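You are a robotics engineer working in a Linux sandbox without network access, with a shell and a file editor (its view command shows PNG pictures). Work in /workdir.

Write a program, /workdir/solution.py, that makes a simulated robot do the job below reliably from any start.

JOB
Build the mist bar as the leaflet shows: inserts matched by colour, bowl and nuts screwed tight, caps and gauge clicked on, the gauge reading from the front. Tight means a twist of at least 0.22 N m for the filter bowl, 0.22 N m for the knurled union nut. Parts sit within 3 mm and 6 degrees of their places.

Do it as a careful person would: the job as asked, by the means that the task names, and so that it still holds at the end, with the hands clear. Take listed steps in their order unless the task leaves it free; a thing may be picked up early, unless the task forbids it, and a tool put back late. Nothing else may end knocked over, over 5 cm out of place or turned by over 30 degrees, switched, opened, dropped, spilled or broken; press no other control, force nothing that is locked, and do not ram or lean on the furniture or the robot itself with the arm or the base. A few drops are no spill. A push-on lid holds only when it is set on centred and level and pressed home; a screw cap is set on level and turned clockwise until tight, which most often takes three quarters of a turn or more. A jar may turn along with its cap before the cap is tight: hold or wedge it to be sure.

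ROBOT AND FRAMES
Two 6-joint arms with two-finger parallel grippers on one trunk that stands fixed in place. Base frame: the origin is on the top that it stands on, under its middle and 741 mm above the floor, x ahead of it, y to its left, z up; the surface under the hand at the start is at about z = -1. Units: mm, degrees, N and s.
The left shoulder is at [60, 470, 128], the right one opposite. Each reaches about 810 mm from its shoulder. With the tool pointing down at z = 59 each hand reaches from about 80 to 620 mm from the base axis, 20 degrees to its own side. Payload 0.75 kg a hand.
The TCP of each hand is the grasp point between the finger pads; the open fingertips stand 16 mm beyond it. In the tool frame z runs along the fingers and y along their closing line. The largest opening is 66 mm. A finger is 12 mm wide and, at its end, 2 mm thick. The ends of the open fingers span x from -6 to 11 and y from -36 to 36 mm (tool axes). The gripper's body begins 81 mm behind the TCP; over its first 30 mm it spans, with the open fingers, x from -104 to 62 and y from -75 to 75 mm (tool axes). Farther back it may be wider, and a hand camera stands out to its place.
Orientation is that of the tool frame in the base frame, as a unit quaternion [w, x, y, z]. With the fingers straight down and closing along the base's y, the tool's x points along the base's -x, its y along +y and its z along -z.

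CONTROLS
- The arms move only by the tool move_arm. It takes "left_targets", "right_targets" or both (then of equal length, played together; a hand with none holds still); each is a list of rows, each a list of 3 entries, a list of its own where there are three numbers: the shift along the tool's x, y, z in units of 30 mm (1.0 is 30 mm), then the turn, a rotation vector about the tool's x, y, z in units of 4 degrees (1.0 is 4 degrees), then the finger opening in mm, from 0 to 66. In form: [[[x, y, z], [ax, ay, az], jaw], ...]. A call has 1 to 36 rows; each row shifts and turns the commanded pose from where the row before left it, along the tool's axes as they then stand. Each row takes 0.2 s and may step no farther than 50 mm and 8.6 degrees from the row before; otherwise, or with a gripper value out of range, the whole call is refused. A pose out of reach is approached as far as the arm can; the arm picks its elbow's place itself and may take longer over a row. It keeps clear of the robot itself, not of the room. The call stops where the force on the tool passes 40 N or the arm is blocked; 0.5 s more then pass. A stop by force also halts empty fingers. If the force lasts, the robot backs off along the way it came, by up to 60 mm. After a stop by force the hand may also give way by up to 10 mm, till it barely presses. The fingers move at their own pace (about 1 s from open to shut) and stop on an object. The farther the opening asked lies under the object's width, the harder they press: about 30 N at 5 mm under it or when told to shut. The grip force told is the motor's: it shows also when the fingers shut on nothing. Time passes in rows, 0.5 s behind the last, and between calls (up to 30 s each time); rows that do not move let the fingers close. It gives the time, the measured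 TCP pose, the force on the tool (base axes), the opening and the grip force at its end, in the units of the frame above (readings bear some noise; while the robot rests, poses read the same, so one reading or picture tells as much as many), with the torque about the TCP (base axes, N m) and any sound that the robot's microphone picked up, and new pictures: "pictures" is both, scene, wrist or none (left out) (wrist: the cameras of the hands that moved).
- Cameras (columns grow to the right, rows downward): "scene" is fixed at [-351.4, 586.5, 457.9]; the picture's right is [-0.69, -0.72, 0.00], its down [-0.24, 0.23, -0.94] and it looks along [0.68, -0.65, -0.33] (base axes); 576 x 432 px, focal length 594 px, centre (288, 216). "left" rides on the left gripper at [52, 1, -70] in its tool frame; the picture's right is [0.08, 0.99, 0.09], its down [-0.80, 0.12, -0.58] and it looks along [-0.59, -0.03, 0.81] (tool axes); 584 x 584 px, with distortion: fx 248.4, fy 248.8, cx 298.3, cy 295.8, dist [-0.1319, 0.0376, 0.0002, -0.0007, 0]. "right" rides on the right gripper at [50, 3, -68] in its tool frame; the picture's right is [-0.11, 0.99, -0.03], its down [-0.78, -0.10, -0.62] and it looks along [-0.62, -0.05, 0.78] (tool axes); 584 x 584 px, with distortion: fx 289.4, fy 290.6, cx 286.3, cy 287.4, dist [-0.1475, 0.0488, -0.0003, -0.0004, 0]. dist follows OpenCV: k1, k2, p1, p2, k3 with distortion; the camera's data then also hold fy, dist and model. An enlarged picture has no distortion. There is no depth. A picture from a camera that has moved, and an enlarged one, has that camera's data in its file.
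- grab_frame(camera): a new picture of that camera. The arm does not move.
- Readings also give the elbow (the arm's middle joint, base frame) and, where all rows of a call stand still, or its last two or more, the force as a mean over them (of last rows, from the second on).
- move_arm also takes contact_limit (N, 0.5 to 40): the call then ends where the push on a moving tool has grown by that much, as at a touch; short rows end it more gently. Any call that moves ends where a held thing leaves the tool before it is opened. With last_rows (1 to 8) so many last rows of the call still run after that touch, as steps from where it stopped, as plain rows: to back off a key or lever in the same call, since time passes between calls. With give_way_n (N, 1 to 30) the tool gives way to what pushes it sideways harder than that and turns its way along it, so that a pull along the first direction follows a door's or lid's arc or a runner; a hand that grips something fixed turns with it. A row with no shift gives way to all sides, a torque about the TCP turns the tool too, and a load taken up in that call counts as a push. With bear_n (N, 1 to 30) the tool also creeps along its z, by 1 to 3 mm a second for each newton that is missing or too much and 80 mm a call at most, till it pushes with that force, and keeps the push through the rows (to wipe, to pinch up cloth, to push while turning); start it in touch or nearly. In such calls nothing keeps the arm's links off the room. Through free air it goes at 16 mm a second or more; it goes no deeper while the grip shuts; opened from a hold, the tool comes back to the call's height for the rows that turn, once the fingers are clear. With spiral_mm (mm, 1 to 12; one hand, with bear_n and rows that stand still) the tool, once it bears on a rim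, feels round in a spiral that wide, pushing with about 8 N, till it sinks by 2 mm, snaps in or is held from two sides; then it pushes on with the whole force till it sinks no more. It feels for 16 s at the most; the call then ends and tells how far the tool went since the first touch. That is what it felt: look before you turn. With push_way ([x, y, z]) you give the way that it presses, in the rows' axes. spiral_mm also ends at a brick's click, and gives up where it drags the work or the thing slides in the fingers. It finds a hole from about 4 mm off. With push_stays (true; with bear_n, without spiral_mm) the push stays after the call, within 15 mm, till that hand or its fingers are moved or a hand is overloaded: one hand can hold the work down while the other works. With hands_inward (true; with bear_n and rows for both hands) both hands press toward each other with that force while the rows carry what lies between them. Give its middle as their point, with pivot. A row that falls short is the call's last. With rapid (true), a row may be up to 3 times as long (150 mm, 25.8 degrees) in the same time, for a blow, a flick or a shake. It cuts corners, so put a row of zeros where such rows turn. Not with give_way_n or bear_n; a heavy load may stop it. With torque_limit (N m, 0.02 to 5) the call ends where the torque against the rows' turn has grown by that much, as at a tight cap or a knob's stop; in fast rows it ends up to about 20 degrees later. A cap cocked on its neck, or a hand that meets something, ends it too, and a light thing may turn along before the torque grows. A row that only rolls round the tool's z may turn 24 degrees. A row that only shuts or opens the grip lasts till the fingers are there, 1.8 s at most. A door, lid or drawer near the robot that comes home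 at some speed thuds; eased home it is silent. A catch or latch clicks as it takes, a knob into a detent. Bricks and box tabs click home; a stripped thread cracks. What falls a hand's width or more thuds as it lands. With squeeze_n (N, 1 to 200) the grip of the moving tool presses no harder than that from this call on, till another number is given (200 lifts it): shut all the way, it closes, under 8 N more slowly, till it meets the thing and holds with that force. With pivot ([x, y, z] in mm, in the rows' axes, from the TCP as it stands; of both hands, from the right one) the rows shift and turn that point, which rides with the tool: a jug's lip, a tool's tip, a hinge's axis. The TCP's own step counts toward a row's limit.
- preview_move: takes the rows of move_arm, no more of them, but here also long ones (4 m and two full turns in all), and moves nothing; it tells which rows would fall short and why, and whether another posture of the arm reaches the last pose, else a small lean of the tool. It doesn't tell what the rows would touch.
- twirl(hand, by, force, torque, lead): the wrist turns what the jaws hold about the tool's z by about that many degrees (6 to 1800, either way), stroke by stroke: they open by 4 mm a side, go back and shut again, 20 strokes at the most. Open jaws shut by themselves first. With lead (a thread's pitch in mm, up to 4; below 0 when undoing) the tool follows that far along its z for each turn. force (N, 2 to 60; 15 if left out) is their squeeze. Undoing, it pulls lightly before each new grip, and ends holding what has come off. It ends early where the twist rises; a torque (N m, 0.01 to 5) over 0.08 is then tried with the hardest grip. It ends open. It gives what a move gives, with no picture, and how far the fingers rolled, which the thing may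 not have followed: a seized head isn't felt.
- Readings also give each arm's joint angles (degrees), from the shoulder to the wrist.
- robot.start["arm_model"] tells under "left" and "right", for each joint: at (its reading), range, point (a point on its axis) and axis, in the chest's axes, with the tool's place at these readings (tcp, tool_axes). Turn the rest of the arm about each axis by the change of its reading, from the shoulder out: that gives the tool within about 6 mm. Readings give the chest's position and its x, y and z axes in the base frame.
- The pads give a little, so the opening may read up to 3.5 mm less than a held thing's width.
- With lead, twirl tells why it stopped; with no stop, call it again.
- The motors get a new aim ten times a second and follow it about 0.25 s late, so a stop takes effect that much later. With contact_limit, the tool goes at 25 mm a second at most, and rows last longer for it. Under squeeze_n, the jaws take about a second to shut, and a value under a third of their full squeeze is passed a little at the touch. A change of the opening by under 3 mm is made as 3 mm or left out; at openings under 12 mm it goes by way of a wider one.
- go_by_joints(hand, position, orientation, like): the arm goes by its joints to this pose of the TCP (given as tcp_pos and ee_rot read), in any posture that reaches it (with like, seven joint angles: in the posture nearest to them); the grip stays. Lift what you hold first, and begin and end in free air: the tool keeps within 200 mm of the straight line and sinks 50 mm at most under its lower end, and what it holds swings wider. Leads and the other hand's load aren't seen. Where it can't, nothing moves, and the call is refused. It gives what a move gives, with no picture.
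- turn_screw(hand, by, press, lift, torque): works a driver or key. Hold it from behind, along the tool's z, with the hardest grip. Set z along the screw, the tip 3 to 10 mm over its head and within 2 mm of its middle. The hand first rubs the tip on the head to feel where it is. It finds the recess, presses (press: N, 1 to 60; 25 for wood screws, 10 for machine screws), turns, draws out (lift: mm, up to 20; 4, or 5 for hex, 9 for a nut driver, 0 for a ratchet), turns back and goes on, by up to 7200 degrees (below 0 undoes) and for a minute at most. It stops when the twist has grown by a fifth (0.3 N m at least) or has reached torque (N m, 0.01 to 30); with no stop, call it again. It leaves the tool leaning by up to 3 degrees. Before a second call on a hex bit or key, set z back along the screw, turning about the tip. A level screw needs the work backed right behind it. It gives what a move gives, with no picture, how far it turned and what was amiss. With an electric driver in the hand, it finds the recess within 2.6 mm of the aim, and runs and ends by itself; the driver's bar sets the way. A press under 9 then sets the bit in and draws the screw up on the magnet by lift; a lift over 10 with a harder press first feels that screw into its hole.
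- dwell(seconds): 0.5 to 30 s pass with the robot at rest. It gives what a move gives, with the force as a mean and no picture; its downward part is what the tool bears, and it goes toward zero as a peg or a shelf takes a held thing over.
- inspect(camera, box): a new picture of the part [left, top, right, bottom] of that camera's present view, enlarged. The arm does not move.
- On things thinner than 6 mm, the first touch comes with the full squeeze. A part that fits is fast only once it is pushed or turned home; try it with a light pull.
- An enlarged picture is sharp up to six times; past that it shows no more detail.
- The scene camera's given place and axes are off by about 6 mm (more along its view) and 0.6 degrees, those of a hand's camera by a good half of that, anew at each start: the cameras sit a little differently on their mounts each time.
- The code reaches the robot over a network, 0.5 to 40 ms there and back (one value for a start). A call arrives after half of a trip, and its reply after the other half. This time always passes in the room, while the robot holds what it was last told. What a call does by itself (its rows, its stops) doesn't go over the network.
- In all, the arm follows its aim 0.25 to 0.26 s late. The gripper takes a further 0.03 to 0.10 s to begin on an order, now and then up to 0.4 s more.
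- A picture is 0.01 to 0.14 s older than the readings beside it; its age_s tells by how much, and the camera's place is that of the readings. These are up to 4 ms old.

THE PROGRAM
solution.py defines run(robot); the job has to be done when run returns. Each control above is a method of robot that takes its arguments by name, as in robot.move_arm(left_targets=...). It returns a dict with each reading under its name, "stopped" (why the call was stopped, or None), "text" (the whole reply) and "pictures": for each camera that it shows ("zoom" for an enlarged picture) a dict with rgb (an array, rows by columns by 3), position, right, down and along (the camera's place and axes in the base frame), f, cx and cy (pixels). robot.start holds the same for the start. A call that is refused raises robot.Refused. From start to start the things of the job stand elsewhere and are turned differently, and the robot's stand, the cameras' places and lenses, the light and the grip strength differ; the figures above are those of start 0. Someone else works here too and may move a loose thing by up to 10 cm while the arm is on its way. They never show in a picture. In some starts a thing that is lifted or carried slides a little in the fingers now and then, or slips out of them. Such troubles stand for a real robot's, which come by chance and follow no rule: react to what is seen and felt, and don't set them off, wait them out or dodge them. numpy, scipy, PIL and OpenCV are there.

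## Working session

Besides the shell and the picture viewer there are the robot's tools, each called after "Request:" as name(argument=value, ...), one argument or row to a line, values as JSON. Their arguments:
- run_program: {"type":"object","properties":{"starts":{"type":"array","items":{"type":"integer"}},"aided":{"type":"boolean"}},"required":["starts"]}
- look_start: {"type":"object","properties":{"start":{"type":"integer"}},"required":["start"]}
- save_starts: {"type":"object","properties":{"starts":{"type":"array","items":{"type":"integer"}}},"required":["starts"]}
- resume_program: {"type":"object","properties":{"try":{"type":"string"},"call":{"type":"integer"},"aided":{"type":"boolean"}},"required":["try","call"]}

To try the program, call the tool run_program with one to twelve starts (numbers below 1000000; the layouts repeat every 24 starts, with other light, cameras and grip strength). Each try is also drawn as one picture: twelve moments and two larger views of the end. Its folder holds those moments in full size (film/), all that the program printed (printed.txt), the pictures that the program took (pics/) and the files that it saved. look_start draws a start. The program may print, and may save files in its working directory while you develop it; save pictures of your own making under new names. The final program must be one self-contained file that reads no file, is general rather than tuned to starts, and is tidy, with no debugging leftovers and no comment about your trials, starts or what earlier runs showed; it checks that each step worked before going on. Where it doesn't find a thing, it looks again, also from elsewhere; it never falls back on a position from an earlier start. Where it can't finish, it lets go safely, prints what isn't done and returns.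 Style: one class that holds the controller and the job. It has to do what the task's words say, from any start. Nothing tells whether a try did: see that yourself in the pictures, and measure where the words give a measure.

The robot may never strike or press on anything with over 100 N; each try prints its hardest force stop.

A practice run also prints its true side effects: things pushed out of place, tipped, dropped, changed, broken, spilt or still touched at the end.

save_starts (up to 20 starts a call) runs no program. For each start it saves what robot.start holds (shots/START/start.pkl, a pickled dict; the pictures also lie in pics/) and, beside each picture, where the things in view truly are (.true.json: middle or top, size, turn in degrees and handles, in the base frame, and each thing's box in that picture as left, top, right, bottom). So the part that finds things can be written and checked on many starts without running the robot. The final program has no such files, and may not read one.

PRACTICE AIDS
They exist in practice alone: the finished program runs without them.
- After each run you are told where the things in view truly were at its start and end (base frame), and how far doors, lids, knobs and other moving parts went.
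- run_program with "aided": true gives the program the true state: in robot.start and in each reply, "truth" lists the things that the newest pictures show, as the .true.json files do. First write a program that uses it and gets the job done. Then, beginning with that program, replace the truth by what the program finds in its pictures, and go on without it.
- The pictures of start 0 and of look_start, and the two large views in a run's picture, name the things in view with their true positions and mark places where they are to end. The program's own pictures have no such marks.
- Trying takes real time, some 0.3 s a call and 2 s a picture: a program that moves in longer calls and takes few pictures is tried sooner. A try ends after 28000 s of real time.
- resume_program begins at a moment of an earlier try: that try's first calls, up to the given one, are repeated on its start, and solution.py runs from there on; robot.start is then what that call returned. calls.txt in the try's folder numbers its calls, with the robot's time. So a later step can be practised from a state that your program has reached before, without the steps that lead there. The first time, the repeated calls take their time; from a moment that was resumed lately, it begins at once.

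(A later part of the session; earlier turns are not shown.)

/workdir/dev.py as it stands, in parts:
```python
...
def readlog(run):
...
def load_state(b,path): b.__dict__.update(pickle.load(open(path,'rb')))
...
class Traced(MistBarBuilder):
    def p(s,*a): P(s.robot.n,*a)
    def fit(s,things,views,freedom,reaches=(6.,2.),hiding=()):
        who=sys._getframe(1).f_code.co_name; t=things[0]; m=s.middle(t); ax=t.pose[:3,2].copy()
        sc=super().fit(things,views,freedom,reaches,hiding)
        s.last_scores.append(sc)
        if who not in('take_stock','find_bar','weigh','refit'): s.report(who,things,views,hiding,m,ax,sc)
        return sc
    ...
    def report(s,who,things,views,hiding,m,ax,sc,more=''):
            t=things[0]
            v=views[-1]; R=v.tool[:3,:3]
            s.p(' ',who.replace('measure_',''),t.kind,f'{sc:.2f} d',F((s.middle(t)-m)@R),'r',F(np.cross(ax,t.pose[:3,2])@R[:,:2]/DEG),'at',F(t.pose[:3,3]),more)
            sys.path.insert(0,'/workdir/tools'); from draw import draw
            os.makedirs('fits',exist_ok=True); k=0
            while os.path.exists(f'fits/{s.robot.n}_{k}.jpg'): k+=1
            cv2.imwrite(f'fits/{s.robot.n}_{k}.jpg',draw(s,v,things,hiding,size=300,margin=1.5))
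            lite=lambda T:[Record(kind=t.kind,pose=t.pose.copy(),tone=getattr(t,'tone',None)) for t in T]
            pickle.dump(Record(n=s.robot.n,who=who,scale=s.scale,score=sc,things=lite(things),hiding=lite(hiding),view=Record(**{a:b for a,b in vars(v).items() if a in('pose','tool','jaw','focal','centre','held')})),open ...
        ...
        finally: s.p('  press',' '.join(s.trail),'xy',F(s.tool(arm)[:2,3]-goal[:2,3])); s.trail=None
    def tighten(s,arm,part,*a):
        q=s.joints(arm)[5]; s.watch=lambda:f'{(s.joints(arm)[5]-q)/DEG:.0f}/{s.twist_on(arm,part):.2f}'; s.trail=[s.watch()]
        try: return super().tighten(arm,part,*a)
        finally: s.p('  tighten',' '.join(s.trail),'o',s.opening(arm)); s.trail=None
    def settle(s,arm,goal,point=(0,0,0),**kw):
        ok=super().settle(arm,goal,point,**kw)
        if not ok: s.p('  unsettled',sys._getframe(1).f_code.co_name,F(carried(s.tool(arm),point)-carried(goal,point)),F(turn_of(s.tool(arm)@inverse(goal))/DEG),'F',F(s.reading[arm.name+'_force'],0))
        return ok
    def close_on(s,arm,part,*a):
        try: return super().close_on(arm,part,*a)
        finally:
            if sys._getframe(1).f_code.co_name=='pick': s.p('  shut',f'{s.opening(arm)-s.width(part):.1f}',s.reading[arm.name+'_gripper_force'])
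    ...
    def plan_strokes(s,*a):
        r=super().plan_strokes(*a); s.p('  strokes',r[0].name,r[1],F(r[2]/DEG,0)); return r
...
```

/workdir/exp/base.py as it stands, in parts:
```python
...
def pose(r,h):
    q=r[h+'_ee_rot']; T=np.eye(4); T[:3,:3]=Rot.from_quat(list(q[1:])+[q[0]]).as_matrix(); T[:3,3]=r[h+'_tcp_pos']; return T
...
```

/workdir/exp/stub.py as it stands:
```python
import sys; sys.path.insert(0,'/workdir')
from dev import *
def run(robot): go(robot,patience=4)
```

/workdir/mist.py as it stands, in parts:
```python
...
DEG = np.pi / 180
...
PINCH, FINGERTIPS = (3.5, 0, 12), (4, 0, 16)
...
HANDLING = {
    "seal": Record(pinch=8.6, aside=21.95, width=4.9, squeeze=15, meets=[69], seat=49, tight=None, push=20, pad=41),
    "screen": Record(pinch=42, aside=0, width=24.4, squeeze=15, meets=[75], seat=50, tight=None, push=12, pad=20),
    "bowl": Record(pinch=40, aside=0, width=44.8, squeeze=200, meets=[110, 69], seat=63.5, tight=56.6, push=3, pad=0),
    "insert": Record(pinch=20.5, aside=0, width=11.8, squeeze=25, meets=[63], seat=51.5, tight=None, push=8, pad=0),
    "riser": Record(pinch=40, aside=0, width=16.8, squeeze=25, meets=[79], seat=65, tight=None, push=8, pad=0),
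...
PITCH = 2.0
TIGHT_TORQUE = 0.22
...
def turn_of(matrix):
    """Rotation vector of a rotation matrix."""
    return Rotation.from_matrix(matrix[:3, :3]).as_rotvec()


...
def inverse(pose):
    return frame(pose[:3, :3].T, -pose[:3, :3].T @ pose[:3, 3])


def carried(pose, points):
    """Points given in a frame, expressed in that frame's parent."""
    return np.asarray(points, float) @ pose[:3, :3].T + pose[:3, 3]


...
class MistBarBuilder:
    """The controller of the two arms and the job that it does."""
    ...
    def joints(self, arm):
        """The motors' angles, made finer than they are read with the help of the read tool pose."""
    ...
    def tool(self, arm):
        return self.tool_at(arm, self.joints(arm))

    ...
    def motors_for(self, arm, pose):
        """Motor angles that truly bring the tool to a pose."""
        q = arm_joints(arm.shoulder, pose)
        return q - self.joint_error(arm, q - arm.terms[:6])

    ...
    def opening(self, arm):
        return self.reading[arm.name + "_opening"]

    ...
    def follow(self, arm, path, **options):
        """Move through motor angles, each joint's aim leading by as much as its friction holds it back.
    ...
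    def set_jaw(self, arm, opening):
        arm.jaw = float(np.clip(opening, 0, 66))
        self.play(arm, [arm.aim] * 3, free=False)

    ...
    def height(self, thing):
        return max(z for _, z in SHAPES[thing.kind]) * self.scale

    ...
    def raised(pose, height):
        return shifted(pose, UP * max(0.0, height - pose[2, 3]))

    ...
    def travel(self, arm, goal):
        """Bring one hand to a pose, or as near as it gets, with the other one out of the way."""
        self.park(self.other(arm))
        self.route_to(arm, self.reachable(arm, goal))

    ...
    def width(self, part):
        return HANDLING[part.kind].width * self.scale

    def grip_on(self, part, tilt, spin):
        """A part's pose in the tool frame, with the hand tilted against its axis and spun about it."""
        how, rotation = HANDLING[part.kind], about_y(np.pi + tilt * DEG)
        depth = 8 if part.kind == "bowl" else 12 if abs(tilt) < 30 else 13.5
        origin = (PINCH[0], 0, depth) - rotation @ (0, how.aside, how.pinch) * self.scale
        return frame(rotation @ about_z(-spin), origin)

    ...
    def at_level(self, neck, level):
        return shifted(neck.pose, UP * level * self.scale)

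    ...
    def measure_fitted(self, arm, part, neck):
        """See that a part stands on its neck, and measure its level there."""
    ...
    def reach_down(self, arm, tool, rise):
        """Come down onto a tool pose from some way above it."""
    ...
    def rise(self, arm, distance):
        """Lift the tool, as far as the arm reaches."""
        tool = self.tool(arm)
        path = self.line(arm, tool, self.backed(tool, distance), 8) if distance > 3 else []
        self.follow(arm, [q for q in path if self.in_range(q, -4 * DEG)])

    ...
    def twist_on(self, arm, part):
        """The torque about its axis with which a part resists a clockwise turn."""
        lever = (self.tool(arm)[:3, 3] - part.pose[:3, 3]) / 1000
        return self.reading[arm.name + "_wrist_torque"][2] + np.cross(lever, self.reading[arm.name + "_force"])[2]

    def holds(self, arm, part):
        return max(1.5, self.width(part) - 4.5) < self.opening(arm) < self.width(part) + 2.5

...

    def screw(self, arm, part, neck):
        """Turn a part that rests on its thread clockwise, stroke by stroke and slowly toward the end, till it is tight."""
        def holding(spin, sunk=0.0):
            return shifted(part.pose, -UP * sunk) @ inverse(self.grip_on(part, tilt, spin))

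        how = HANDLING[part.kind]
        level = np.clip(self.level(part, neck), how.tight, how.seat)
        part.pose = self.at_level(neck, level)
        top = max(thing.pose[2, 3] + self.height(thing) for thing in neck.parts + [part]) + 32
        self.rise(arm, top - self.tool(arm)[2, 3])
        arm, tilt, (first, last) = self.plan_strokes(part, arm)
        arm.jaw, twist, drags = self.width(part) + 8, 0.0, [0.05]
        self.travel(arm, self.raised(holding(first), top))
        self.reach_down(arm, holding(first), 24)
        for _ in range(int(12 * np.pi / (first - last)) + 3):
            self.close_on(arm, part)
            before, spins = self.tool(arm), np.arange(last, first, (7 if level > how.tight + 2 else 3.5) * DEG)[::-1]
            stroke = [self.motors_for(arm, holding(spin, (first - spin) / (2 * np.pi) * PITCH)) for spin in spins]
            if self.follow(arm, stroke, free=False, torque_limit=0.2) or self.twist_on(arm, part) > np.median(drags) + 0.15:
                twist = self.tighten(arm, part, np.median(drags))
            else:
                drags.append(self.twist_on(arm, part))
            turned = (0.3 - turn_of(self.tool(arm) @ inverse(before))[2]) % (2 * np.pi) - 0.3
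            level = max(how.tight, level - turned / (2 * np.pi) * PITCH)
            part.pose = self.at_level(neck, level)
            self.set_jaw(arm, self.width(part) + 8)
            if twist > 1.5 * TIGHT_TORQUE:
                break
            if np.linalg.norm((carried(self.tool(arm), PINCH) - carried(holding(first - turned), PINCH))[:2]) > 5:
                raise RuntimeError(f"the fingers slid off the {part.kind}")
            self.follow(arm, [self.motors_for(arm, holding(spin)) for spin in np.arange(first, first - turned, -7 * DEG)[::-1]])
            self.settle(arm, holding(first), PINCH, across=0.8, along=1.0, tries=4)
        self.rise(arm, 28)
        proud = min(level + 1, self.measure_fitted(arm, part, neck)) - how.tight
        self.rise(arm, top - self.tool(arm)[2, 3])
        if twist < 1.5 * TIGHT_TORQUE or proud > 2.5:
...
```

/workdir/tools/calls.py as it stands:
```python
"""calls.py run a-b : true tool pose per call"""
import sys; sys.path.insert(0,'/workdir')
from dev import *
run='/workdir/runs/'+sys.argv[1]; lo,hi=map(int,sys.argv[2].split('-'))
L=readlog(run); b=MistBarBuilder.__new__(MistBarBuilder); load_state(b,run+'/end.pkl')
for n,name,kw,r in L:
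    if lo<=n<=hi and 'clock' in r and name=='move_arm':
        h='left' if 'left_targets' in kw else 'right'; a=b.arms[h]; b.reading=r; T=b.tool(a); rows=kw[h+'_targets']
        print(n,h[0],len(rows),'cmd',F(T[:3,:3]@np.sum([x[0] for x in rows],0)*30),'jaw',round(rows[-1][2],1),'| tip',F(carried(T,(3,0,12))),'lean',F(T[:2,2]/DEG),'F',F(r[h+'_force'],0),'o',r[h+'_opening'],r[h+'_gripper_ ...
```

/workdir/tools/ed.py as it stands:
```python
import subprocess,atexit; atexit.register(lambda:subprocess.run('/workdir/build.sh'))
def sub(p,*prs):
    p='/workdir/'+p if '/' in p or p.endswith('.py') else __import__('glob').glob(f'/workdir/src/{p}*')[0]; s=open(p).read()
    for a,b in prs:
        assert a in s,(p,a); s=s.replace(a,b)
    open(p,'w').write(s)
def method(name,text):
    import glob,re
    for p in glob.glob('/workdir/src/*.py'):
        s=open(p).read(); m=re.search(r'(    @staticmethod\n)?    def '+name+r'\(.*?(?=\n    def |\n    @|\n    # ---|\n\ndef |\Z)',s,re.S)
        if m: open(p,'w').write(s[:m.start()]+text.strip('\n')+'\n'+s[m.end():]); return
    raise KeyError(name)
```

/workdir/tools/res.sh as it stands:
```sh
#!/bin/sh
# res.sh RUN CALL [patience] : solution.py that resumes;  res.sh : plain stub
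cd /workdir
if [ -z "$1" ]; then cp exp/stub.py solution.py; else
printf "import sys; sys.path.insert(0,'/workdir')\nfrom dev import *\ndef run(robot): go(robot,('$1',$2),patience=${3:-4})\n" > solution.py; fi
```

```bash
cd /workdir && cat > tools/t_turns.py <<'E'
import sys,re; sys.path.insert(0,'/workdir')
from dev import *
for name in sys.argv[1:]:
    run='/workdir/runs/'+name; L=readlog(run); b=MistBarBuilder.__new__(MistBarBuilder); load_state(b,run+'/end.pkl')
    lines=[l.split() for l in open(run+'/out.txt') if l.split() and l.split()[0].isdigit()]
    kind=None; out=[]
    for i,l in enumerate(lines):
        if l[1]=='STEP': kind=l[2]; neck=b.necks[int(l[3])]
        if l[1]=='strokes':
            lo=int(l[0]); hi=next(int(m[0]) for m in lines[i+1:] if m[1] in('STEP','SETBACK','END')); a=b.arms[l[2]]; tot=0; last=None; dr=[]; gf=[]
            for n,nm,kw,r in L:
                if lo<=n<=hi and 'clock' in r:
                    b.reading=r; T=b.tool(a); rows=kw.get(l[2]+'_targets')
                    if last is not None and rows and rows[-1][2]==0:
                        d=(0.3-turn_of(T@inverse(last))[2])%(2*np.pi)-0.3; tot+=d
                        dr.append(np.linalg.norm((carried(T,PINCH)-neck.pose[:3,3])[:2])); gf.append(r[l[2]+'_gripper_force'])
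                    last=T
            out.append(f'{kind} {tot/2/np.pi:.2f} drift {np.median(dr):.1f}/{np.percentile(dr,90):.1f}/{max(dr):.1f} g{np.median(gf):.0f}')
    print(name,f'{b.scale:.3f}',' | '.join(out))
E
python3 tools/t_turns.py 042_start32 043_start25 043_start26 043_start27 043_start28 043_start38; ls runs/043_start38; cat runs/043_start38/printed.txt | head
```

```text
042_start32 1.025 nut 3.15 drift 0.6/1.1/1.2 g29 | nut 3.25 drift 1.6/5.7/7.2 g29 | nut 3.19 drift 1.1/2.3/2.3 g29
043_start25 1.059 bowl 3.59 drift 0.7/1.1/1.1 g33 | nut 2.98 drift 0.9/1.2/1.5 g33 | nut 3.04 drift 0.6/1.2/2.8 g33 | nut 3.91 drift 0.6/1.4/26.0 g33 | nut 0.24 drift 0.7/0.8/0.9 g33
043_start26 0.952 bowl 2.73 drift 1.1/1.4/2.3 g32 | nut 2.27 drift 0.6/0.9/1.0 g33 | nut 2.23 drift 0.5/1.4/1.7 g33 | nut 2.13 drift 0.7/1.0/1.3 g33
043_start27 1.040 bowl 3.68 drift 1.4/4.5/6.2 g28 | nut 3.02 drift 0.6/1.0/1.1 g28 | nut 3.12 drift 0.5/0.9/1.0 g28 | nut 3.11 drift 0.5/0.9/1.1 g28
043_start28 1.069 bowl 2.51 drift 1.9/2.5/2.5 g29 | nut 2.84 drift 1.1/6.9/24.1 g29 | nut 0.22 drift 0.5/0.6/0.6 g29 | nut 2.38 drift 1.5/16.7/23.4 g29 | nut 0.27 drift 12.6/22.3/24.7 g29 | nut 0.25 drift 11.7/20.5/22.7 g29 | nut 0.22 drift 11.5/20.4/22.6 g29
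043_start38 1.041 bowl 3.57 drift 0.8/1.7/1.8 g33 | nut 3.22 drift 0.7/1.4/1.7 g33 | nut 3.29 drift 0.5/0.8/3.3 g33 | nut 3.15 drift 0.5/1.1/1.4 g33
calls.txt
end.pkl
film
film.png
fits
log.pkl
out.txt
pics
printed.txt
s1019.pkl
s1062.pkl
s108.pkl
s145.pkl
s248.pkl
s288.pkl
s295.pkl
s297.pkl
s346.pkl
s352.pkl
s354.pkl
s396.pkl
s428.pkl
s463.pkl
s496.pkl
s595.pkl
s61.pkl
s769.pkl
s912.pkl
s971.pkl
solution.py
Setback: the insert isn't felt between the fingers
Setback: the insert isn't felt between the fingers
The mist bar is built.
```

```bash
cd /workdir
cat > /tmp/e.py <<'E'
import sys; sys.path.insert(0,'/workdir/tools')
from ed import *
method('tighten','''
    def stroke(self, arm, part, neck, tilt, spins, drags):
        """Turn a part clockwise in short steps, and in shorter ones where it resists, till the stroke ends, the twist
        is well beyond tight or the fingers begin to slide off. Returns the last spin and the highest twist."""
        (spin, last), resists, most = spins, False, 0.0
        while most < 1.7 * TIGHT_TORQUE and spin > last + (-5 if resists else 1) * DEG:
            step = 2 * DEG if resists else min(12 * DEG, spin - last)
            level = max(HANDLING[part.kind].tight, self.level(part, neck) - PITCH * step / (2 * np.pi))
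            spin, part.pose = spin - step, self.at_level(neck, level)
            tool = self.holding(part, tilt, spin)
            stopped = self.follow(arm, [self.motors_for(arm, tool)], free=False)
            drift = np.linalg.norm((carried(self.tool(arm), PINCH) - carried(tool, PINCH))[:2])
            if stopped or drift > 4.5 or not self.holds(arm, part):
                break
            twist = self.twist_on(arm, part) - np.median(drags)
            most = max(most, twist)
            resists = twist > (0.3 if resists else 0.5) * TIGHT_TORQUE or most > TIGHT_TORQUE
            drags += [] if resists else [self.twist_on(arm, part)]
        return spin, most
''')
method('screw','''
    def screw(self, arm, part, neck):
        """Turn a part that rests on its thread clockwise, stroke by stroke, till it is tight."""
        how = HANDLING[part.kind]
        part.pose = self.at_level(neck, np.clip(self.level(part, neck), how.tight, how.seat))
        top = max(thing.pose[2, 3] + self.height(thing) for thing in neck.parts + [part]) + 32
        self.rise(arm, top - self.tool(arm)[2, 3])
        arm, tilt, (first, last) = self.plan_strokes(part, arm)
        arm.jaw, twist, drags = self.width(part) + 8, 0.0, [0.06] * 3
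        self.travel(arm, self.raised(self.holding(part, tilt, first), top))
        self.reach_down(arm, self.holding(part, tilt, first), 24)
        for _ in range(int(12 * np.pi / (first - last)) + 5):
            self.close_on(arm, part)
            spin, twist = self.stroke(arm, part, neck, tilt, (first, last), drags)
            self.set_jaw(arm, self.width(part) + 8)
            if twist > 1.5 * TIGHT_TORQUE:
                break
            if np.linalg.norm((carried(self.tool(arm), PINCH) - carried(self.holding(part, tilt, spin), PINCH))[:2]) > 6:
                raise RuntimeError(f"the fingers slid off the {part.kind}")
            back = [self.holding(part, tilt, spin) for spin in np.arange(first, spin, -7 * DEG)[::-1]]
            self.follow(arm, [self.motors_for(arm, tool) for tool in back])
            self.settle(arm, back[-1], PINCH, across=0.8, along=1.0, tries=4)
        self.rise(arm, 28)
        proud = min(self.level(part, neck) + 1, self.measure_fitted(arm, part, neck)) - how.tight
        self.rise(arm, top - self.tool(arm)[2, 3])
        if twist < 1.5 * TIGHT_TORQUE or proud > 3:
            raise RuntimeError(f"the {part.kind} didn't screw down tight")
''')
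sub('70',('''    @staticmethod
    def backed(''','''    def holding(self, part, tilt, spin):
        """The tool pose for such a grip on a part where it is."""
        return part.pose @ inverse(self.grip_on(part, tilt, spin))

    @staticmethod
    def backed('''))
sub('dev.py',("""    def tighten(s,arm,part,*a):
        q=s.joints(arm)[5]; s.watch=lambda:f'{(s.joints(arm)[5]-q)/DEG:.0f}/{s.twist_on(arm,part):.2f}'; s.trail=[s.watch()]
        try: return super().tighten(arm,part,*a)
        finally: s.p('  tighten',' '.join(s.trail),'o',s.opening(arm)); s.trail=None
""","""    def stroke(s,arm,part,neck,tilt,spins,drags):
        q=s.joints(arm)[5]; s.watch=lambda:((s.joints(arm)[5]-q)/DEG,s.twist_on(arm,part),np.linalg.norm((carried(s.tool(arm),PINCH)-neck.pose[:3,3])[:2]),s.opening(arm)); s.trail=[s.watch()]
        spin,most=super().stroke(arm,part,neck,tilt,spins,drags); T=np.array(s.trail); s.trail=None
        if most>.15 or spin>spins[1]+2*DEG: s.p('  tighten',' '.join(f'{a:.0f}/{t:.2f}' for a,t,_,_ in T[-14:]),f'drift {T[:,2].max():.1f} o {T[0,3]}>{T[-1,3]} drag {np.median(drags):.2f}')
        return spin,most
"""),("'weigh','refit'):","'weigh','refit','score'):"))
E
python3 /tmp/e.py; tools/res.sh 043_start28 580; cat build.sh; grep -n "^5[78][0-9]" runs/043_start28/calls.txt | head -3; sed -n '/^ *580/p' runs/043_start28/calls.txt | cut -c1-150
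```

```text
long 955
long 956
long 1193
long 1247
long 1737
#!/bin/sh
cd /workdir; cat src/[0-9]*.py > mist.py
python3 tools/lint.py
570:570 885.6 s move_arm
571:571 887.7 s move_arm
572:572 889.7 s move_arm
580 907.3 s move_arm
```

Request:
resume_program(
  try="043_start28",
  call=580,
)

```text
start 28: the program ran to its end; ended at 1490 s after 468 calls; force stops 1, the hardest at 48 N; side effects: none; picture: runs/044_start28/film.png
truly, at the start (base frame, mm): filter seal middle [295.0, 348.0, 23.0], turned 70.0 degrees; filter screen middle [403.0, 74.0, 29.0], turned 36.0 degrees; flow insert middle [205.0, -375.0, 23.0], turned 52.0 degrees; riser tube middle [172.0, 11.0, 34.0], turned 139.0 degrees; flow insert middle [188.0, -248.0, 23.0], turned -51.0 degrees; riser tube middle [155.0, 99.0, 34.0], turned 103.0 degrees; flow insert middle [196.0, -312.0, 23.0], turned 98.0 degrees; riser tube middle [429.0, -363.0, 34.0], turned -172.0 degrees; filter bowl middle [386.0, 396.0, 40.0], turned 147.0 degrees; pressure gauge middle [340.0, 146.0, 17.0], turned -14.0 degrees; knurled union nut middle [313.0, -241.0, 18.0], turned 68.0 degrees; mist cap middle [261.0, -229.0, 19.0], turned -62.0 degrees; knurled union nut middle [329.0, -294.0, 18.0], turned 60.0 degrees; mist cap middle [261.0, -302.0, 19.0], turned -4.0 degrees; knurled union nut middle [310.0, -352.0, 18.0], turned 96.0 degrees; mist cap middle [272.0, -371.0, 19.0], turned -135.0 degrees
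truly, at the end (base frame, mm): filter seal middle [289.0, 130.0, 55.0], turned 32.0 degrees; filter screen middle [289.0, 130.0, 83.0], turned 31.0 degrees; riser tube middle [255.0, -72.0, 105.0], turned 81.0 degrees; riser tube middle [266.0, -6.0, 105.0], turned 102.0 degrees; riser tube middle [245.0, -137.0, 105.0], turned -124.0 degrees; filter bowl middle [289.0, 130.0, 91.0], turned -65.0 degrees; pressure gauge middle [277.0, 59.0, 73.0], turned -100.0 degrees; knurled union nut middle [256.0, -72.0, 66.0], turned 68.0 degrees; mist cap middle [255.0, -72.0, 143.0], turned -46.0 degrees; knurled union nut middle [266.0, -7.0, 66.0], turned 41.0 degrees; mist cap middle [245.0, -137.0, 143.0], turned -39.0 degrees; knurled union nut middle [245.0, -137.0, 66.0], turned 94.0 degrees; mist cap middle [266.0, -6.0, 143.0], turned -84.0 degrees; filter parts board middle [354.0, 328.0, 13.0], turned -65.0 degrees; outlet parts board middle [286.0, -299.0, 8.0], turned -82.0 degrees; thumb nut middle [377.0, 776.0, 97.0], turned -99.0 degrees
The mist bar is built.
```

```bash
cd /workdir && cut -c1-260 runs/044_start28/out.txt
```

```text
580 STEP nut 3 0s
580   plan right 0  0s
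583   locate nut 0.48 d -0.0,-0.1,-0.8 r 0.0,0.0 at 308.2,-241.3,7.5 
583   locate nut 0.20 d 0.3,-0.1,-1.6 r 0.0,0.0 at 307.9,-241.5,29.7 
587   shut -0.1 29.2
589   grip nut 0.51 d -0.4,0.3,-0.3 r 0.1,0.5 at 308.6,-242.1,52.2 #0 [0.51,0.51,0.50]
591   neck port 0.46 d -0.2,0.6,-0.4 r 0.0,0.0 at 251.4,-71.4,-1.2 
591   sight_neck riser 0.56 d -0.0,0.0,0.0 r -0.1,-0.1 at 251.8,-71.5,68.1 
592   grip nut 0.49 d 0.0,0.0,0.0 r 0.0,0.0 at 260.2,-42.0,164.8 #0 [0.49,0.49,0.49]
595   grip nut 0.48 d 0.0,0.0,0.0 r 0.0,0.0 at 252.6,-71.5,150.7 #0 [0.48,0.48,0.48]
607   press 12.2/-1 8.9/3 6.9/4 7.0/-1 5.6/-1 5.6/2 3.3/5 0.7/4 0.8/-1 xy 2.0,0.1
622   press 35.9/3 33.5/4 31.1/2 30.7/7 23.9/3 19.6/4 17.7/4 14.3/4 12.1/5 10.0/4 7.4/4 5.0/4 2.5/4 -0.2/4 -0.9/-2 xy 0.2,-0.0
626   fitted nut 0.41 d 0.7,-0.7,2.0 r -1.7,1.0 at 251.6,-72.4,60.9 #0 [0.41,0.41]
627   strokes right 0 240,0
681   unsettled screw -0.7,-0.8,-1.3 -0.0,0.1,0.1 F 2,2,2
712   tighten 0/0.10 11/0.14 23/0.06 34/0.38 36/0.36 38/0.48 drift 0.7 o 32.4>32.0 drag 0.09
716   fitted nut 0.32 d 1.6,-0.3,-3.3 r -1.0,1.6 at 251.8,-73.3,60.1 #0 [0.32,0.34]
717 STEP nut 4 159s
717   plan right 0  0s
719   locate nut 0.44 d -0.3,0.1,-1.2 r 0.0,0.0 at 305.0,-351.7,8.0 
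719   locate nut 0.23 d -0.0,0.2,-1.9 r 0.0,0.0 at 304.7,-351.8,30.1 
723   shut -0.5 29.0
725   grip nut 0.51 d 0.1,0.3,0.1 r -0.1,0.2 at 304.0,-351.9,52.0 #0 [0.51,0.51,0.51]
727   neck port 0.47 d -0.2,0.1,-0.4 r 0.0,0.0 at 240.4,-137.0,-1.7 
727   sight_neck riser 0.55 d -0.0,0.1,-0.1 r -0.1,-0.0 at 240.4,-137.3,68.3 
728   grip nut 0.53 d -0.1,-0.0,0.1 r 0.0,0.0 at 254.8,-110.5,165.1 #0 [0.53,0.53,0.53]
731   grip nut 0.51 d 0.1,-0.0,-0.1 r 0.0,0.1 at 241.0,-137.0,146.3 #0 [0.51,0.50,0.50]
737   press 11.3/4 8.7/4 6.5/6 4.0/4 1.7/4 -0.7/3 -1.0/-4 xy -0.1,-0.6
751   press 36.0/4 33.1/5 29.6/4 26.2/4 23.0/5 19.4/4 15.6/4 11.2/4 8.0/4 4.6/3 1.1/4 -1.7/3 -1.8/0 xy -0.1,0.9
755   fitted nut 0.45 d 0.2,-0.0,1.6 r -0.7,1.3 at 240.1,-137.3,60.7 #0 [0.45,0.45]
756   strokes right 0 240,0
837   tighten 0/-0.05 12/0.09 24/0.12 35/0.16 46/0.49 drift 0.7 o 32.0>32.0 drag 0.09
841   fitted nut 0.38 d 1.1,-0.1,-0.3 r -0.9,2.6 at 240.4,-138.6,56.6 #0 [0.38,0.38]
842 STEP cap 2 313s
842   plan right 0  0s
844   locate cap 0.60 d -0.6,0.1,0.5 r 0.0,0.0 at 266.8,-370.6,7.1 
844   locate cap 0.44 d -0.6,-0.0,6.0 r 0.0,0.0 at 266.9,-370.6,23.9 
848   shut -0.9 29.3
850   grip cap 0.62 d -0.4,0.2,0.1 r 0.2,-0.1 at 267.5,-371.3,51.7 #0 [0.62,0.63,0.63]
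852   neck port 0.41 d -0.6,-0.3,-0.1 r 0.0,0.0 at 263.6,-7.1,-2.1 
852   sight_neck riser 0.62 d 0.1,0.0,-0.1 r -0.0,0.1 at 263.0,-6.7,68.0 
853   grip cap 0.66 d 0.1,-0.0,-0.1 r 0.1,0.0 at 264.4,22.7,163.4 #0 [0.66,0.66,0.66]
856   grip cap 0.70 d 0.0,0.0,0.0 r 0.0,0.0 at 264.9,-6.2,145.9 #0 [0.70,0.70,0.70]
869   press 14.4/3 13.3/5 12.1/4 8.8/5 8.0/7 7.9/6 7.9/3 8.1/2 8.0/3 8.3/3 7.9/0 9.5/-5 xy -0.1,-0.8
871   grip cap 0.67 d 0.0,0.0,-0.3 r 0.8,-6.2 at 264.7,-4.1,146.8 #1 [0.52,0.67,0.68]
888   press 15.5/-6 15.6/-2 15.6/2 10.4/-4 8.7/5 6.1/4 3.0/6 1.2/14 1.1/15 1.0/18 2.1/-4 xy 0.2,0.5
892   fitted cap 0.68 d 0.1,0.0,0.6 r -0.5,0.2 at 263.6,-6.1,132.0 #0 [0.68,0.68]
908   press 6.0/6 2.8/6 1.4/6 1.5/6 1.5/-0 3.5/2 1.6/-4 1.6/-2 1.5/1 1.1/14 0.9/18 0.8/22 0.8/34 1.4/-0 xy -0.4,-0.3
911   fitted cap 0.69 d -0.6,-0.0,-0.3 r 0.1,-0.2 at 263.6,-5.4,131.6 #0 [0.69,0.70]
926   ! None snap
927   press 5.2/-3 2.3/6 2.0/-4 2.3/-4 4.3/-7 1.6/-6 1.7/1 1.1/11 1.1/11 0.9/12 0.8/21 0.2/28 0.9/-6 xy -0.4,-0.9
930   fitted cap 0.70 d 0.1,-0.2,0.3 r -0.1,0.3 at 263.8,-5.6,130.5 #0 [0.70,0.70]
930 STEP cap 3 415s
930   plan right 0  0s
932   locate cap 0.62 d 0.0,0.2,0.2 r 0.0,0.0 at 255.9,-228.6,7.0 
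932   locate cap 0.44 d -0.0,0.2,5.6 r 0.0,0.0 at 255.9,-228.6,23.9 
938   shut -1.3 29.1
940   grip cap 0.62 d -0.4,0.1,-0.0 r -0.2,-0.0 at 256.9,-229.5,51.2 #0 [0.62,0.62,0.63]
942   neck port 0.49 d 0.4,-0.2,-0.1 r 0.0,0.0 at 251.5,-71.9,-1.2 
942   sight_neck riser 0.63 d 0.1,0.0,0.0 r -0.0,0.2 at 251.6,-72.2,68.1 
943   grip cap 0.64 d 0.1,-0.0,-0.2 r 0.2,0.1 at 263.5,-45.0,164.4 #0 [0.64,0.63,0.63]
946   grip cap 0.65 d 0.0,0.0,0.0 r 0.0,0.0 at 253.3,-71.5,148.1 #0 [0.65,0.65,0.65]
959   ! None snap
960   press 15.7/2 9.3/3 6.1/5 5.4/5 4.5/1 4.5/4 1.9/4 0.5/8 0.4/5 0.2/11 0.0/12 -1.5/16 -1.5/-1 xy 0.4,0.3
964   fitted cap 0.70 d -0.9,-1.0,0.4 r -0.1,-0.4 at 252.8,-71.4,131.1 #0 [0.70,0.70]
964 STEP cap 4 458s
964   plan right 0  0s
966   locate cap 0.61 d 0.2,0.2,0.8 r 0.0,0.0 at 255.3,-301.3,7.2 
966   locate cap 0.44 d 0.1,0.1,6.5 r 0.0,0.0 at 255.4,-301.2,23.9 
971   shut -1.3 29.0
973   grip cap 0.61 d -0.5,0.1,0.4 r -0.1,-0.0 at 255.2,-301.2,50.7 #0 [0.61,0.61,0.62]
975   neck port 0.43 d -0.6,0.5,-0.2 r 0.0,0.0 at 240.9,-136.4,-1.4 
975   sight_neck riser 0.62 d 0.0,0.0,-0.1 r 0.0,0.1 at 240.8,-136.8,68.7 
976   grip cap 0.68 d 0.1,0.0,-0.2 r 0.1,0.1 at 271.7,-135.5,166.4 #0 [0.68,0.67,0.68]
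979   grip cap 0.68 d 0.0,-0.0,-0.0 r 0.1,-0.0 at 241.9,-137.0,147.8 #0 [0.68,0.68,0.68]
991   press 15.3/4 11.7/4 9.4/4 7.7/13 4.5/4 2.8/6 0.2/4 0.2/5 0.1/10 0.0/12 -0.1/18 0.2/-1 xy 0.6,-0.3
995   fitted cap 0.68 d 0.4,-0.1,-1.0 r 0.3,0.0 at 241.5,-137.1,132.5 #0 [0.68,0.69]
1005   ! None snap
1006   press 6.8/4 4.3/4 1.9/4 0.3/10 0.3/9 0.3/10 0.1/16 -0.8/17 -0.7/4 xy 0.4,-0.3
1009   fitted cap 0.67 d -0.3,0.2,-0.4 r -0.0,-0.0 at 241.8,-136.8,131.7 #0 [0.67,0.67]
1009 STEP gauge 1 509s
1009   plan left 10  1s
1012   locate gauge 0.62 d 2.4,0.6,0.3 r 0.0,0.0 at 338.0,144.5,-3.8 
1012   locate gauge 0.34 d -4.6,0.7,-7.2 r 0.0,0.0 at 332.4,144.3,45.4 
1012   needle True -29.4 off 57.1
1012   plan left 10  1s
1014   locate gauge 0.61 d 0.2,-0.4,0.0 r 0.0,0.0 at 338.1,144.9,-3.9 
1014   locate gauge 0.21 d -7.4,-0.6,-6.6 r 0.0,0.0 at 331.9,143.9,44.6 
1014   needle True 0.1 off 57.1
1019   shut -1.4 29.1
1021   needle True -0.1 off 57.1
1021   grip gauge 0.57 d 0.1,-0.3,0.3 r -0.0,-0.4 at 337.9,145.4,39.2 #0 [0.57,0.57,0.57]
1024   neck socket 0.53 d 2.7,-0.3,0.7 r 0.0,0.0 at 274.9,55.7,-2.6 
1026   neck socket 0.53 d 0.1,-0.3,0.2 r 0.0,0.0 at 275.2,55.8,-2.8 
1027   needle True -0.1 off 0.3
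1027   grip gauge 0.55 d 0.0,0.0,0.0 r 0.0,0.0 at 266.6,86.2,135.4 #0 [0.55,0.55,0.55]
1030   needle True 0.0 off 0.1
1030   grip gauge 0.55 d 0.0,0.0,0.0 r 0.0,0.0 at 275.1,56.4,67.9 #0 [0.55,0.55,0.55]
1041   ! None snap
1042   press 15.4/-5 14.3/3 14.0/2 10.4/3 7.4/3 3.6/4 0.3/5 0.3/6 -0.1/15 -1.0/16 -1.0/-2 xy 0.0,-0.2
1046   needle True -0.3 off -0.4
1046   fitted gauge 0.45 d 0.5,0.2,1.0 r -0.2,-0.5 at 275.0,55.6,51.8 #0 [0.45,0.45]
1048 END 0 571s clock 1489.8
```

```bash
cd /workdir && python3 tools/calls.py 044_start28 856-927 | cut -c1-150; python3 - <<'E'
import sys; sys.path.insert(0,'/workdir')
from dev import *
L=readlog('/workdir/runs/044_start28')
for n,name,kw,r in L:
    if n in (866,867,877,899,900): print(n,r['right_joint angles'],r['text'][:200].replace('\n',' | '))
E
```

```text
857 r 1 cmd -2.2,0.6,-0.2 jaw 0.0 | tip 265.1,-6.1,153.5 lean -0.2,-0.2 F 7,18,5 o 18.3 28.7  
858 r 1 cmd -1.5,-0.8,0.0 jaw 0.0 | tip 263.7,-6.5,152.7 lean -0.4,-0.2 F 8,17,3 o 18.3 29.0  
859 r 2 cmd 0.4,1.1,-4.5 jaw 0.0 | tip 264.0,-6.3,151.6 lean -0.4,-0.1 F 6,15,5 o 18.3 28.9  
860 r 2 cmd -0.2,-0.1,-1.1 jaw 0.0 | tip 264.0,-5.9,150.4 lean -0.3,-0.1 F 6,15,4 o 18.3 28.7  
861 r 2 cmd -0.2,-0.2,-1.2 jaw 0.0 | tip 263.7,-6.6,147.1 lean -0.4,-0.3 F 6,16,5 o 18.3 29.2  
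862 r 2 cmd -0.2,0.0,-3.3 jaw 0.0 | tip 263.8,-5.9,146.2 lean 0.0,-0.0 F 7,17,7 o 18.3 29.0  
863 r 2 cmd -0.1,-0.2,-0.9 jaw 0.0 | tip 263.8,-5.9,146.2 lean 0.1,0.2 F 8,18,6 o 18.3 28.7  
864 r 2 cmd -0.4,-0.5,-4.0 jaw 0.0 | tip 263.8,-6.0,146.2 lean 0.0,0.3 F 4,7,3 o 18.3 29.5  
865 r 2 cmd -0.4,-0.5,-3.9 jaw 0.0 | tip 263.7,-6.1,146.3 lean 0.0,0.2 F 3,8,2 o 18.3 29.3  
866 r 2 cmd -0.4,-0.4,-3.8 jaw 0.0 | tip 263.7,-6.1,146.2 lean -0.1,0.2 F 4,4,3 o 18.3 28.9  
867 r 2 cmd -0.4,-0.4,-4.0 jaw 0.0 | tip 263.2,-6.8,146.5 lean -0.2,0.1 F 1,1,3 o 18.3 29.0  
868 r 2 cmd -0.2,-0.1,-3.6 jaw 0.0 | tip 263.1,-7.7,146.2 lean -0.4,-0.3 F -2,-8,0 o 18.3 29.5  
869 r 3 cmd 3.4,1.7,15.4 jaw 0.0 | tip 263.5,-7.3,147.8 lean -0.4,-0.2 F -4,-11,-5 o 18.3 28.9  
870 r 5 cmd 0.5,2.6,0.0 jaw 0.0 | tip 264.6,-5.4,154.1 lean -0.2,-0.0 F -6,-16,-6 o 18.3 29.1  
872 r 1 cmd -1.0,-0.9,-2.1 jaw 0.0 | tip 264.2,-6.3,153.1 lean -0.3,-2.5 F -6,-16,-5 o 18.3 28.8  
873 r 1 cmd -0.1,0.1,-0.1 jaw 0.0 | tip 263.7,-6.2,151.7 lean -0.5,-4.0 F -6,-16,-7 o 18.3 28.7  
874 r 1 cmd 1.1,-0.5,0.3 jaw 0.0 | tip 262.9,-6.6,152.7 lean -1.1,-4.5 F -7,-16,-6 o 18.3 29.0  
875 r 1 cmd 1.5,-0.6,0.0 jaw 0.0 | tip 263.5,-8.0,153.0 lean -1.2,-5.0 F -8,-17,-6 o 18.3 29.5  
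876 r 1 cmd -0.8,0.7,0.1 jaw 0.0 | tip 264.0,-7.4,152.5 lean -1.2,-5.1 F -7,-18,-6 o 18.3 29.3  
877 r 1 cmd -1.5,0.8,0.2 jaw 0.0 | tip 264.4,-6.3,153.6 lean -1.2,-5.6 F -6,-14,-5 o 18.3 29.0  
878 r 1 cmd -1.1,0.3,-0.0 jaw 0.0 | tip 263.6,-6.9,153.4 lean -1.4,-5.9 F -7,-19,-6 o 18.3 29.2  
879 r 2 cmd -0.5,-1.5,1.1 jaw 0.0 | tip 262.9,-7.4,153.6 lean -1.5,-6.1 F -3,-8,-2 o 18.3 29.1  
880 r 2 cmd -0.0,0.2,-3.7 jaw 0.0 | tip 262.7,-7.2,153.6 lean -1.6,-6.0 F -1,-4,2 o 18.3 29.1  
881 r 2 cmd 0.0,0.1,-3.9 jaw 0.0 | tip 262.3,-7.8,148.4 lean -2.0,-6.8 F -4,-12,-4 o 18.3 29.1  
882 r 2 cmd 0.5,0.4,-2.6 jaw 0.0 | tip 263.0,-5.9,146.7 lean -1.8,-6.4 F 2,5,5 o 18.3 29.4  
883 r 2 cmd 0.1,-0.4,-1.6 jaw 0.0 | tip 263.5,-6.3,144.1 lean -1.7,-6.6 F 3,7,4 o 18.3 29.4  
884 r 2 cmd -0.1,-0.3,-2.6 jaw 0.0 | tip 263.7,-6.2,141.0 lean -1.7,-6.6 F 3,6,6 o 18.3 29.0  
885 r 2 cmd -0.2,-0.3,-3.1 jaw 0.0 | tip 263.6,-6.2,139.1 lean -1.5,-6.0 F 6,14,14 o 18.3 28.9  
886 r 2 cmd -0.1,-0.3,-1.0 jaw 0.0 | tip 263.6,-6.2,139.1 lean -1.5,-5.9 F 7,16,15 o 18.3 29.0  
887 r 2 cmd -0.5,-0.5,-5.8 jaw 0.0 | tip 263.6,-6.3,139.0 lean -1.5,-5.9 F 6,16,18 o 18.3 29.2  
888 r 3 cmd 1.6,1.4,17.3 jaw 0.0 | tip 263.8,-6.4,140.0 lean -1.5,-5.9 F -3,-7,-4 o 18.3 29.0  
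889 r 3 cmd 0.0,0.0,0.0 jaw 27.3 | tip 263.8,-6.4,140.0 lean -1.5,-5.9 F -1,-5,-2 o 27.3 0.0  
890 r 8 cmd 3.0,0.4,25.5 jaw 27.3 | tip 264.8,-6.1,172.5 lean -1.5,-6.0 F -6,-16,-6 o 27.3 0.1  
891 r 3 cmd 0.0,0.0,0.0 jaw 35.2 | tip 264.8,-6.1,172.5 lean -1.5,-6.0 F -4,-10,-3 o 35.1 0.0  
893 r 4 cmd -3.0,-0.6,8.8 jaw 35.2 | tip 263.7,-5.9,169.2 lean -1.6,-6.2 F 7,17,6 o 35.1 0.0  
894 r 3 cmd 0.0,0.0,0.0 jaw 3.0 | tip 263.8,-5.9,169.0 lean -1.5,-6.3 F 5,11,2 o 2.3 0.0  
895 r 5 cmd 0.2,-0.8,-1.3 jaw 3.0 | tip 263.8,-6.3,162.8 lean -1.5,-6.3 F 9,22,6 o 2.3 0.1  
896 r 2 cmd -0.1,0.3,-3.3 jaw 3.0 | tip 262.5,-5.1,159.6 lean -1.8,-5.9 F 8,21,6 o 2.3 0.0  
897 r 2 cmd 0.4,-0.3,-3.2 jaw 3.0 | tip 262.7,-5.1,158.2 lean -1.7,-5.7 F 7,19,6 o 2.3 0.1  
898 r 2 cmd 0.4,-0.2,-0.8 jaw 3.0 | tip 263.2,-5.7,158.3 lean -1.4,-5.6 F 7,20,6 o 2.3 0.0  
899 r 2 cmd -0.2,0.1,-5.8 jaw 3.0 | tip 263.1,-6.0,158.3 lean -1.4,-5.5 F 0,2,-0 o 2.3 0.0  
900 r 2 cmd -0.2,0.2,-5.8 jaw 3.0 | tip 263.1,-6.9,160.3 lean -1.4,-5.7 F -1,2,2 o 2.3 0.1  
901 r 2 cmd -0.1,0.5,-4.3 jaw 3.0 | tip 263.4,-7.4,158.4 lean -1.4,-6.1 F -8,-18,-4 o 2.3 0.0  
902 r 2 cmd 0.1,0.7,-1.5 jaw 3.0 | tip 263.2,-7.3,158.4 lean -1.4,-6.1 F -4,-11,-2 o 2.3 0.2  
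903 r 2 cmd -0.2,0.6,-5.8 jaw 3.0 | tip 263.6,-6.4,158.3 lean -1.5,-6.2 F -6,-16,1 o 2.3 0.1  
904 r 2 cmd -0.3,0.2,-5.8 jaw 3.0 | tip 263.3,-5.7,157.9 lean -1.6,-6.1 F 1,4,14 o 2.3 0.0  
905 r 2 cmd -0.2,-0.0,-5.8 jaw 3.0 | tip 263.3,-5.6,157.7 lean -1.6,-6.1 F 1,4,18 o 2.3 0.1  
906 r 2 cmd -0.2,-0.0,-5.8 jaw 3.0 | tip 263.4,-5.6,157.6 lean -1.7,-6.1 F -1,0,22 o 2.3 0.0  
907 r 2 cmd -0.3,-0.0,-5.8 jaw 3.0 | tip 263.4,-5.6,157.6 lean -1.7,-6.1 F 3,9,34 o 2.3 0.0  
908 r 3 cmd 0.4,-1.5,40.0 jaw 3.0 | tip 263.3,-6.0,158.2 lean -1.8,-6.1 F -1,-6,-0 o 2.3 0.1  
909 r 7 cmd 2.8,0.1,22.1 jaw 3.0 | tip 264.5,-6.2,188.9 lean -1.8,-6.1 F -8,-17,-7 o 2.3 0.1  
910 r 3 cmd 0.0,0.0,0.0 jaw 35.2 | tip 264.5,-6.2,188.9 lean -1.8,-6.1 F -4,-10,-3 o 35.5 0.0  
912 r 6 cmd -3.3,-2.0,-1.0 jaw 35.2 | tip 263.3,-5.7,170.3 lean -1.8,-6.1 F 9,21,7 o 35.5 0.1  
913 r 3 cmd 0.0,0.0,0.0 jaw 3.0 | tip 263.4,-5.4,170.2 lean -1.8,-6.0 F 8,21,6 o 2.7 0.1  
914 r 5 cmd 1.0,-0.5,-7.8 jaw 3.0 | tip 263.6,-5.1,162.0 lean -1.8,-6.0 F 8,21,6 o 2.7 0.0  
915 r 1 cmd 1.1,-0.6,3.2 jaw 3.0 | tip 263.8,-6.0,162.0 lean -1.9,-6.2 F 0,3,-3 o 2.7 0.0  
916 r 2 cmd -0.5,0.3,-6.6 jaw 3.0 | tip 264.3,-5.6,159.1 lean -1.7,-5.9 F 8,21,6 o 2.7 0.1  
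917 r 2 cmd -0.3,-0.0,-2.9 jaw 3.0 | tip 263.9,-6.6,158.8 lean -1.6,-5.9 F -1,-3,-4 o 2.7 0.2  
918 r 2 cmd -0.5,0.4,-6.1 jaw 3.0 | tip 263.8,-7.2,159.1 lean -1.6,-6.0 F -1,-4,-4 o 2.7 0.0  
919 r 2 cmd -0.4,0.6,-5.5 jaw 3.0 | tip 263.5,-7.0,161.1 lean -1.7,-5.9 F -8,-18,-7 o 2.7 0.1  
920 r 2 cmd -0.2,0.5,-3.8 jaw 3.0 | tip 263.2,-7.5,158.4 lean -2.1,-6.7 F -6,-18,-6 o 2.7 0.1  
921 r 2 cmd 0.1,0.7,-2.3 jaw 3.0 | tip 263.4,-6.7,158.5 lean -2.0,-6.5 F -2,-5,1 o 2.7 0.1  
922 r 2 cmd -0.2,0.4,-5.8 jaw 3.0 | tip 263.4,-5.7,157.9 lean -1.8,-6.0 F -1,-1,11 o 2.7 0.1  
923 r 2 cmd -0.2,0.0,-5.8 jaw 3.0 | tip 263.3,-5.7,157.9 lean -1.8,-6.0 F -2,-2,11 o 2.7 0.2  
924 r 2 cmd -0.2,0.0,-5.8 jaw 3.0 | tip 263.3,-5.6,157.7 lean -1.9,-6.1 F -3,-10,12 o 2.7 0.0  
925 r 2 cmd -0.2,-0.0,-5.8 jaw 3.0 | tip 263.3,-5.6,157.6 lean -2.0,-6.1 F 0,4,21 o 2.7 0.8  
926 r 2 cmd -0.2,-0.1,-5.8 jaw 3.0 | tip 263.6,-6.3,157.0 lean -1.9,-6.4 F 1,1,28 o 2.7 0.0 snap 
927 r 3 cmd 0.6,-2.3,39.3 jaw 3.0 | tip 263.4,-6.7,157.7 lean -2.0,-6.4 F -4,-12,-6 o 2.7 0.1  
866 [67.5, 31.8, 0.0, 56.7, -2.5, 89.9, -18.7] clock: 1266.7 | left_tcp_pos: [318.6, 476.9, 332.9] | left_ee_rot: [-0.002, 0.005, 1.0, 0.007] | left_force: [6.2, 0.1, 3.6] | left_wrist_torque: [-0.05, -0.23, -0.04] | left_opening: 49.1 | left_gripper_force: 0
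867 [67.5, 31.8, 0.0, 56.6, -2.5, 90.2, -18.7] clock: 1267.7 | left_tcp_pos: [318.6, 476.9, 332.9] | left_ee_rot: [-0.002, 0.005, 1.0, 0.007] | left_force: [6.7, -0.7, 4.0] | left_wrist_torque: [-0.03, -0.26, -0.06] | left_opening: 49.1 | left_gripper_force: 
877 [68.0, 38.3, 0.0, 44.2, -3.8, 101.7, -18.5] clock: 1276.0 | left_tcp_pos: [318.6, 476.9, 332.9] | left_ee_rot: [-0.002, 0.005, 1.0, 0.007] | left_force: [6.6, 0.1, 3.5] | left_wrist_torque: [-0.07, -0.22, -0.03] | left_opening: 49.1 | left_gripper_force: 0
899 [68.0, 38.5, 0.0, 43.1, -3.6, 102.7, -18.5] clock: 1299.4 | left_tcp_pos: [318.6, 476.9, 332.9] | left_ee_rot: [-0.002, 0.005, 1.0, 0.007] | left_force: [5.6, -0.5, 3.7] | left_wrist_torque: [-0.01, -0.19, -0.05] | left_opening: 49.1 | left_gripper_force: 
900 [68.0, 38.5, 0.0, 42.7, -3.7, 103.2, -18.5] clock: 1300.4 | left_tcp_pos: [318.6, 476.9, 332.9] | left_ee_rot: [-0.002, 0.005, 1.0, 0.007] | left_force: [6.6, 0.5, 3.0] | left_wrist_torque: [-0.04, -0.23, -0.06] | left_opening: 49.1 | left_gripper_force: 0
```

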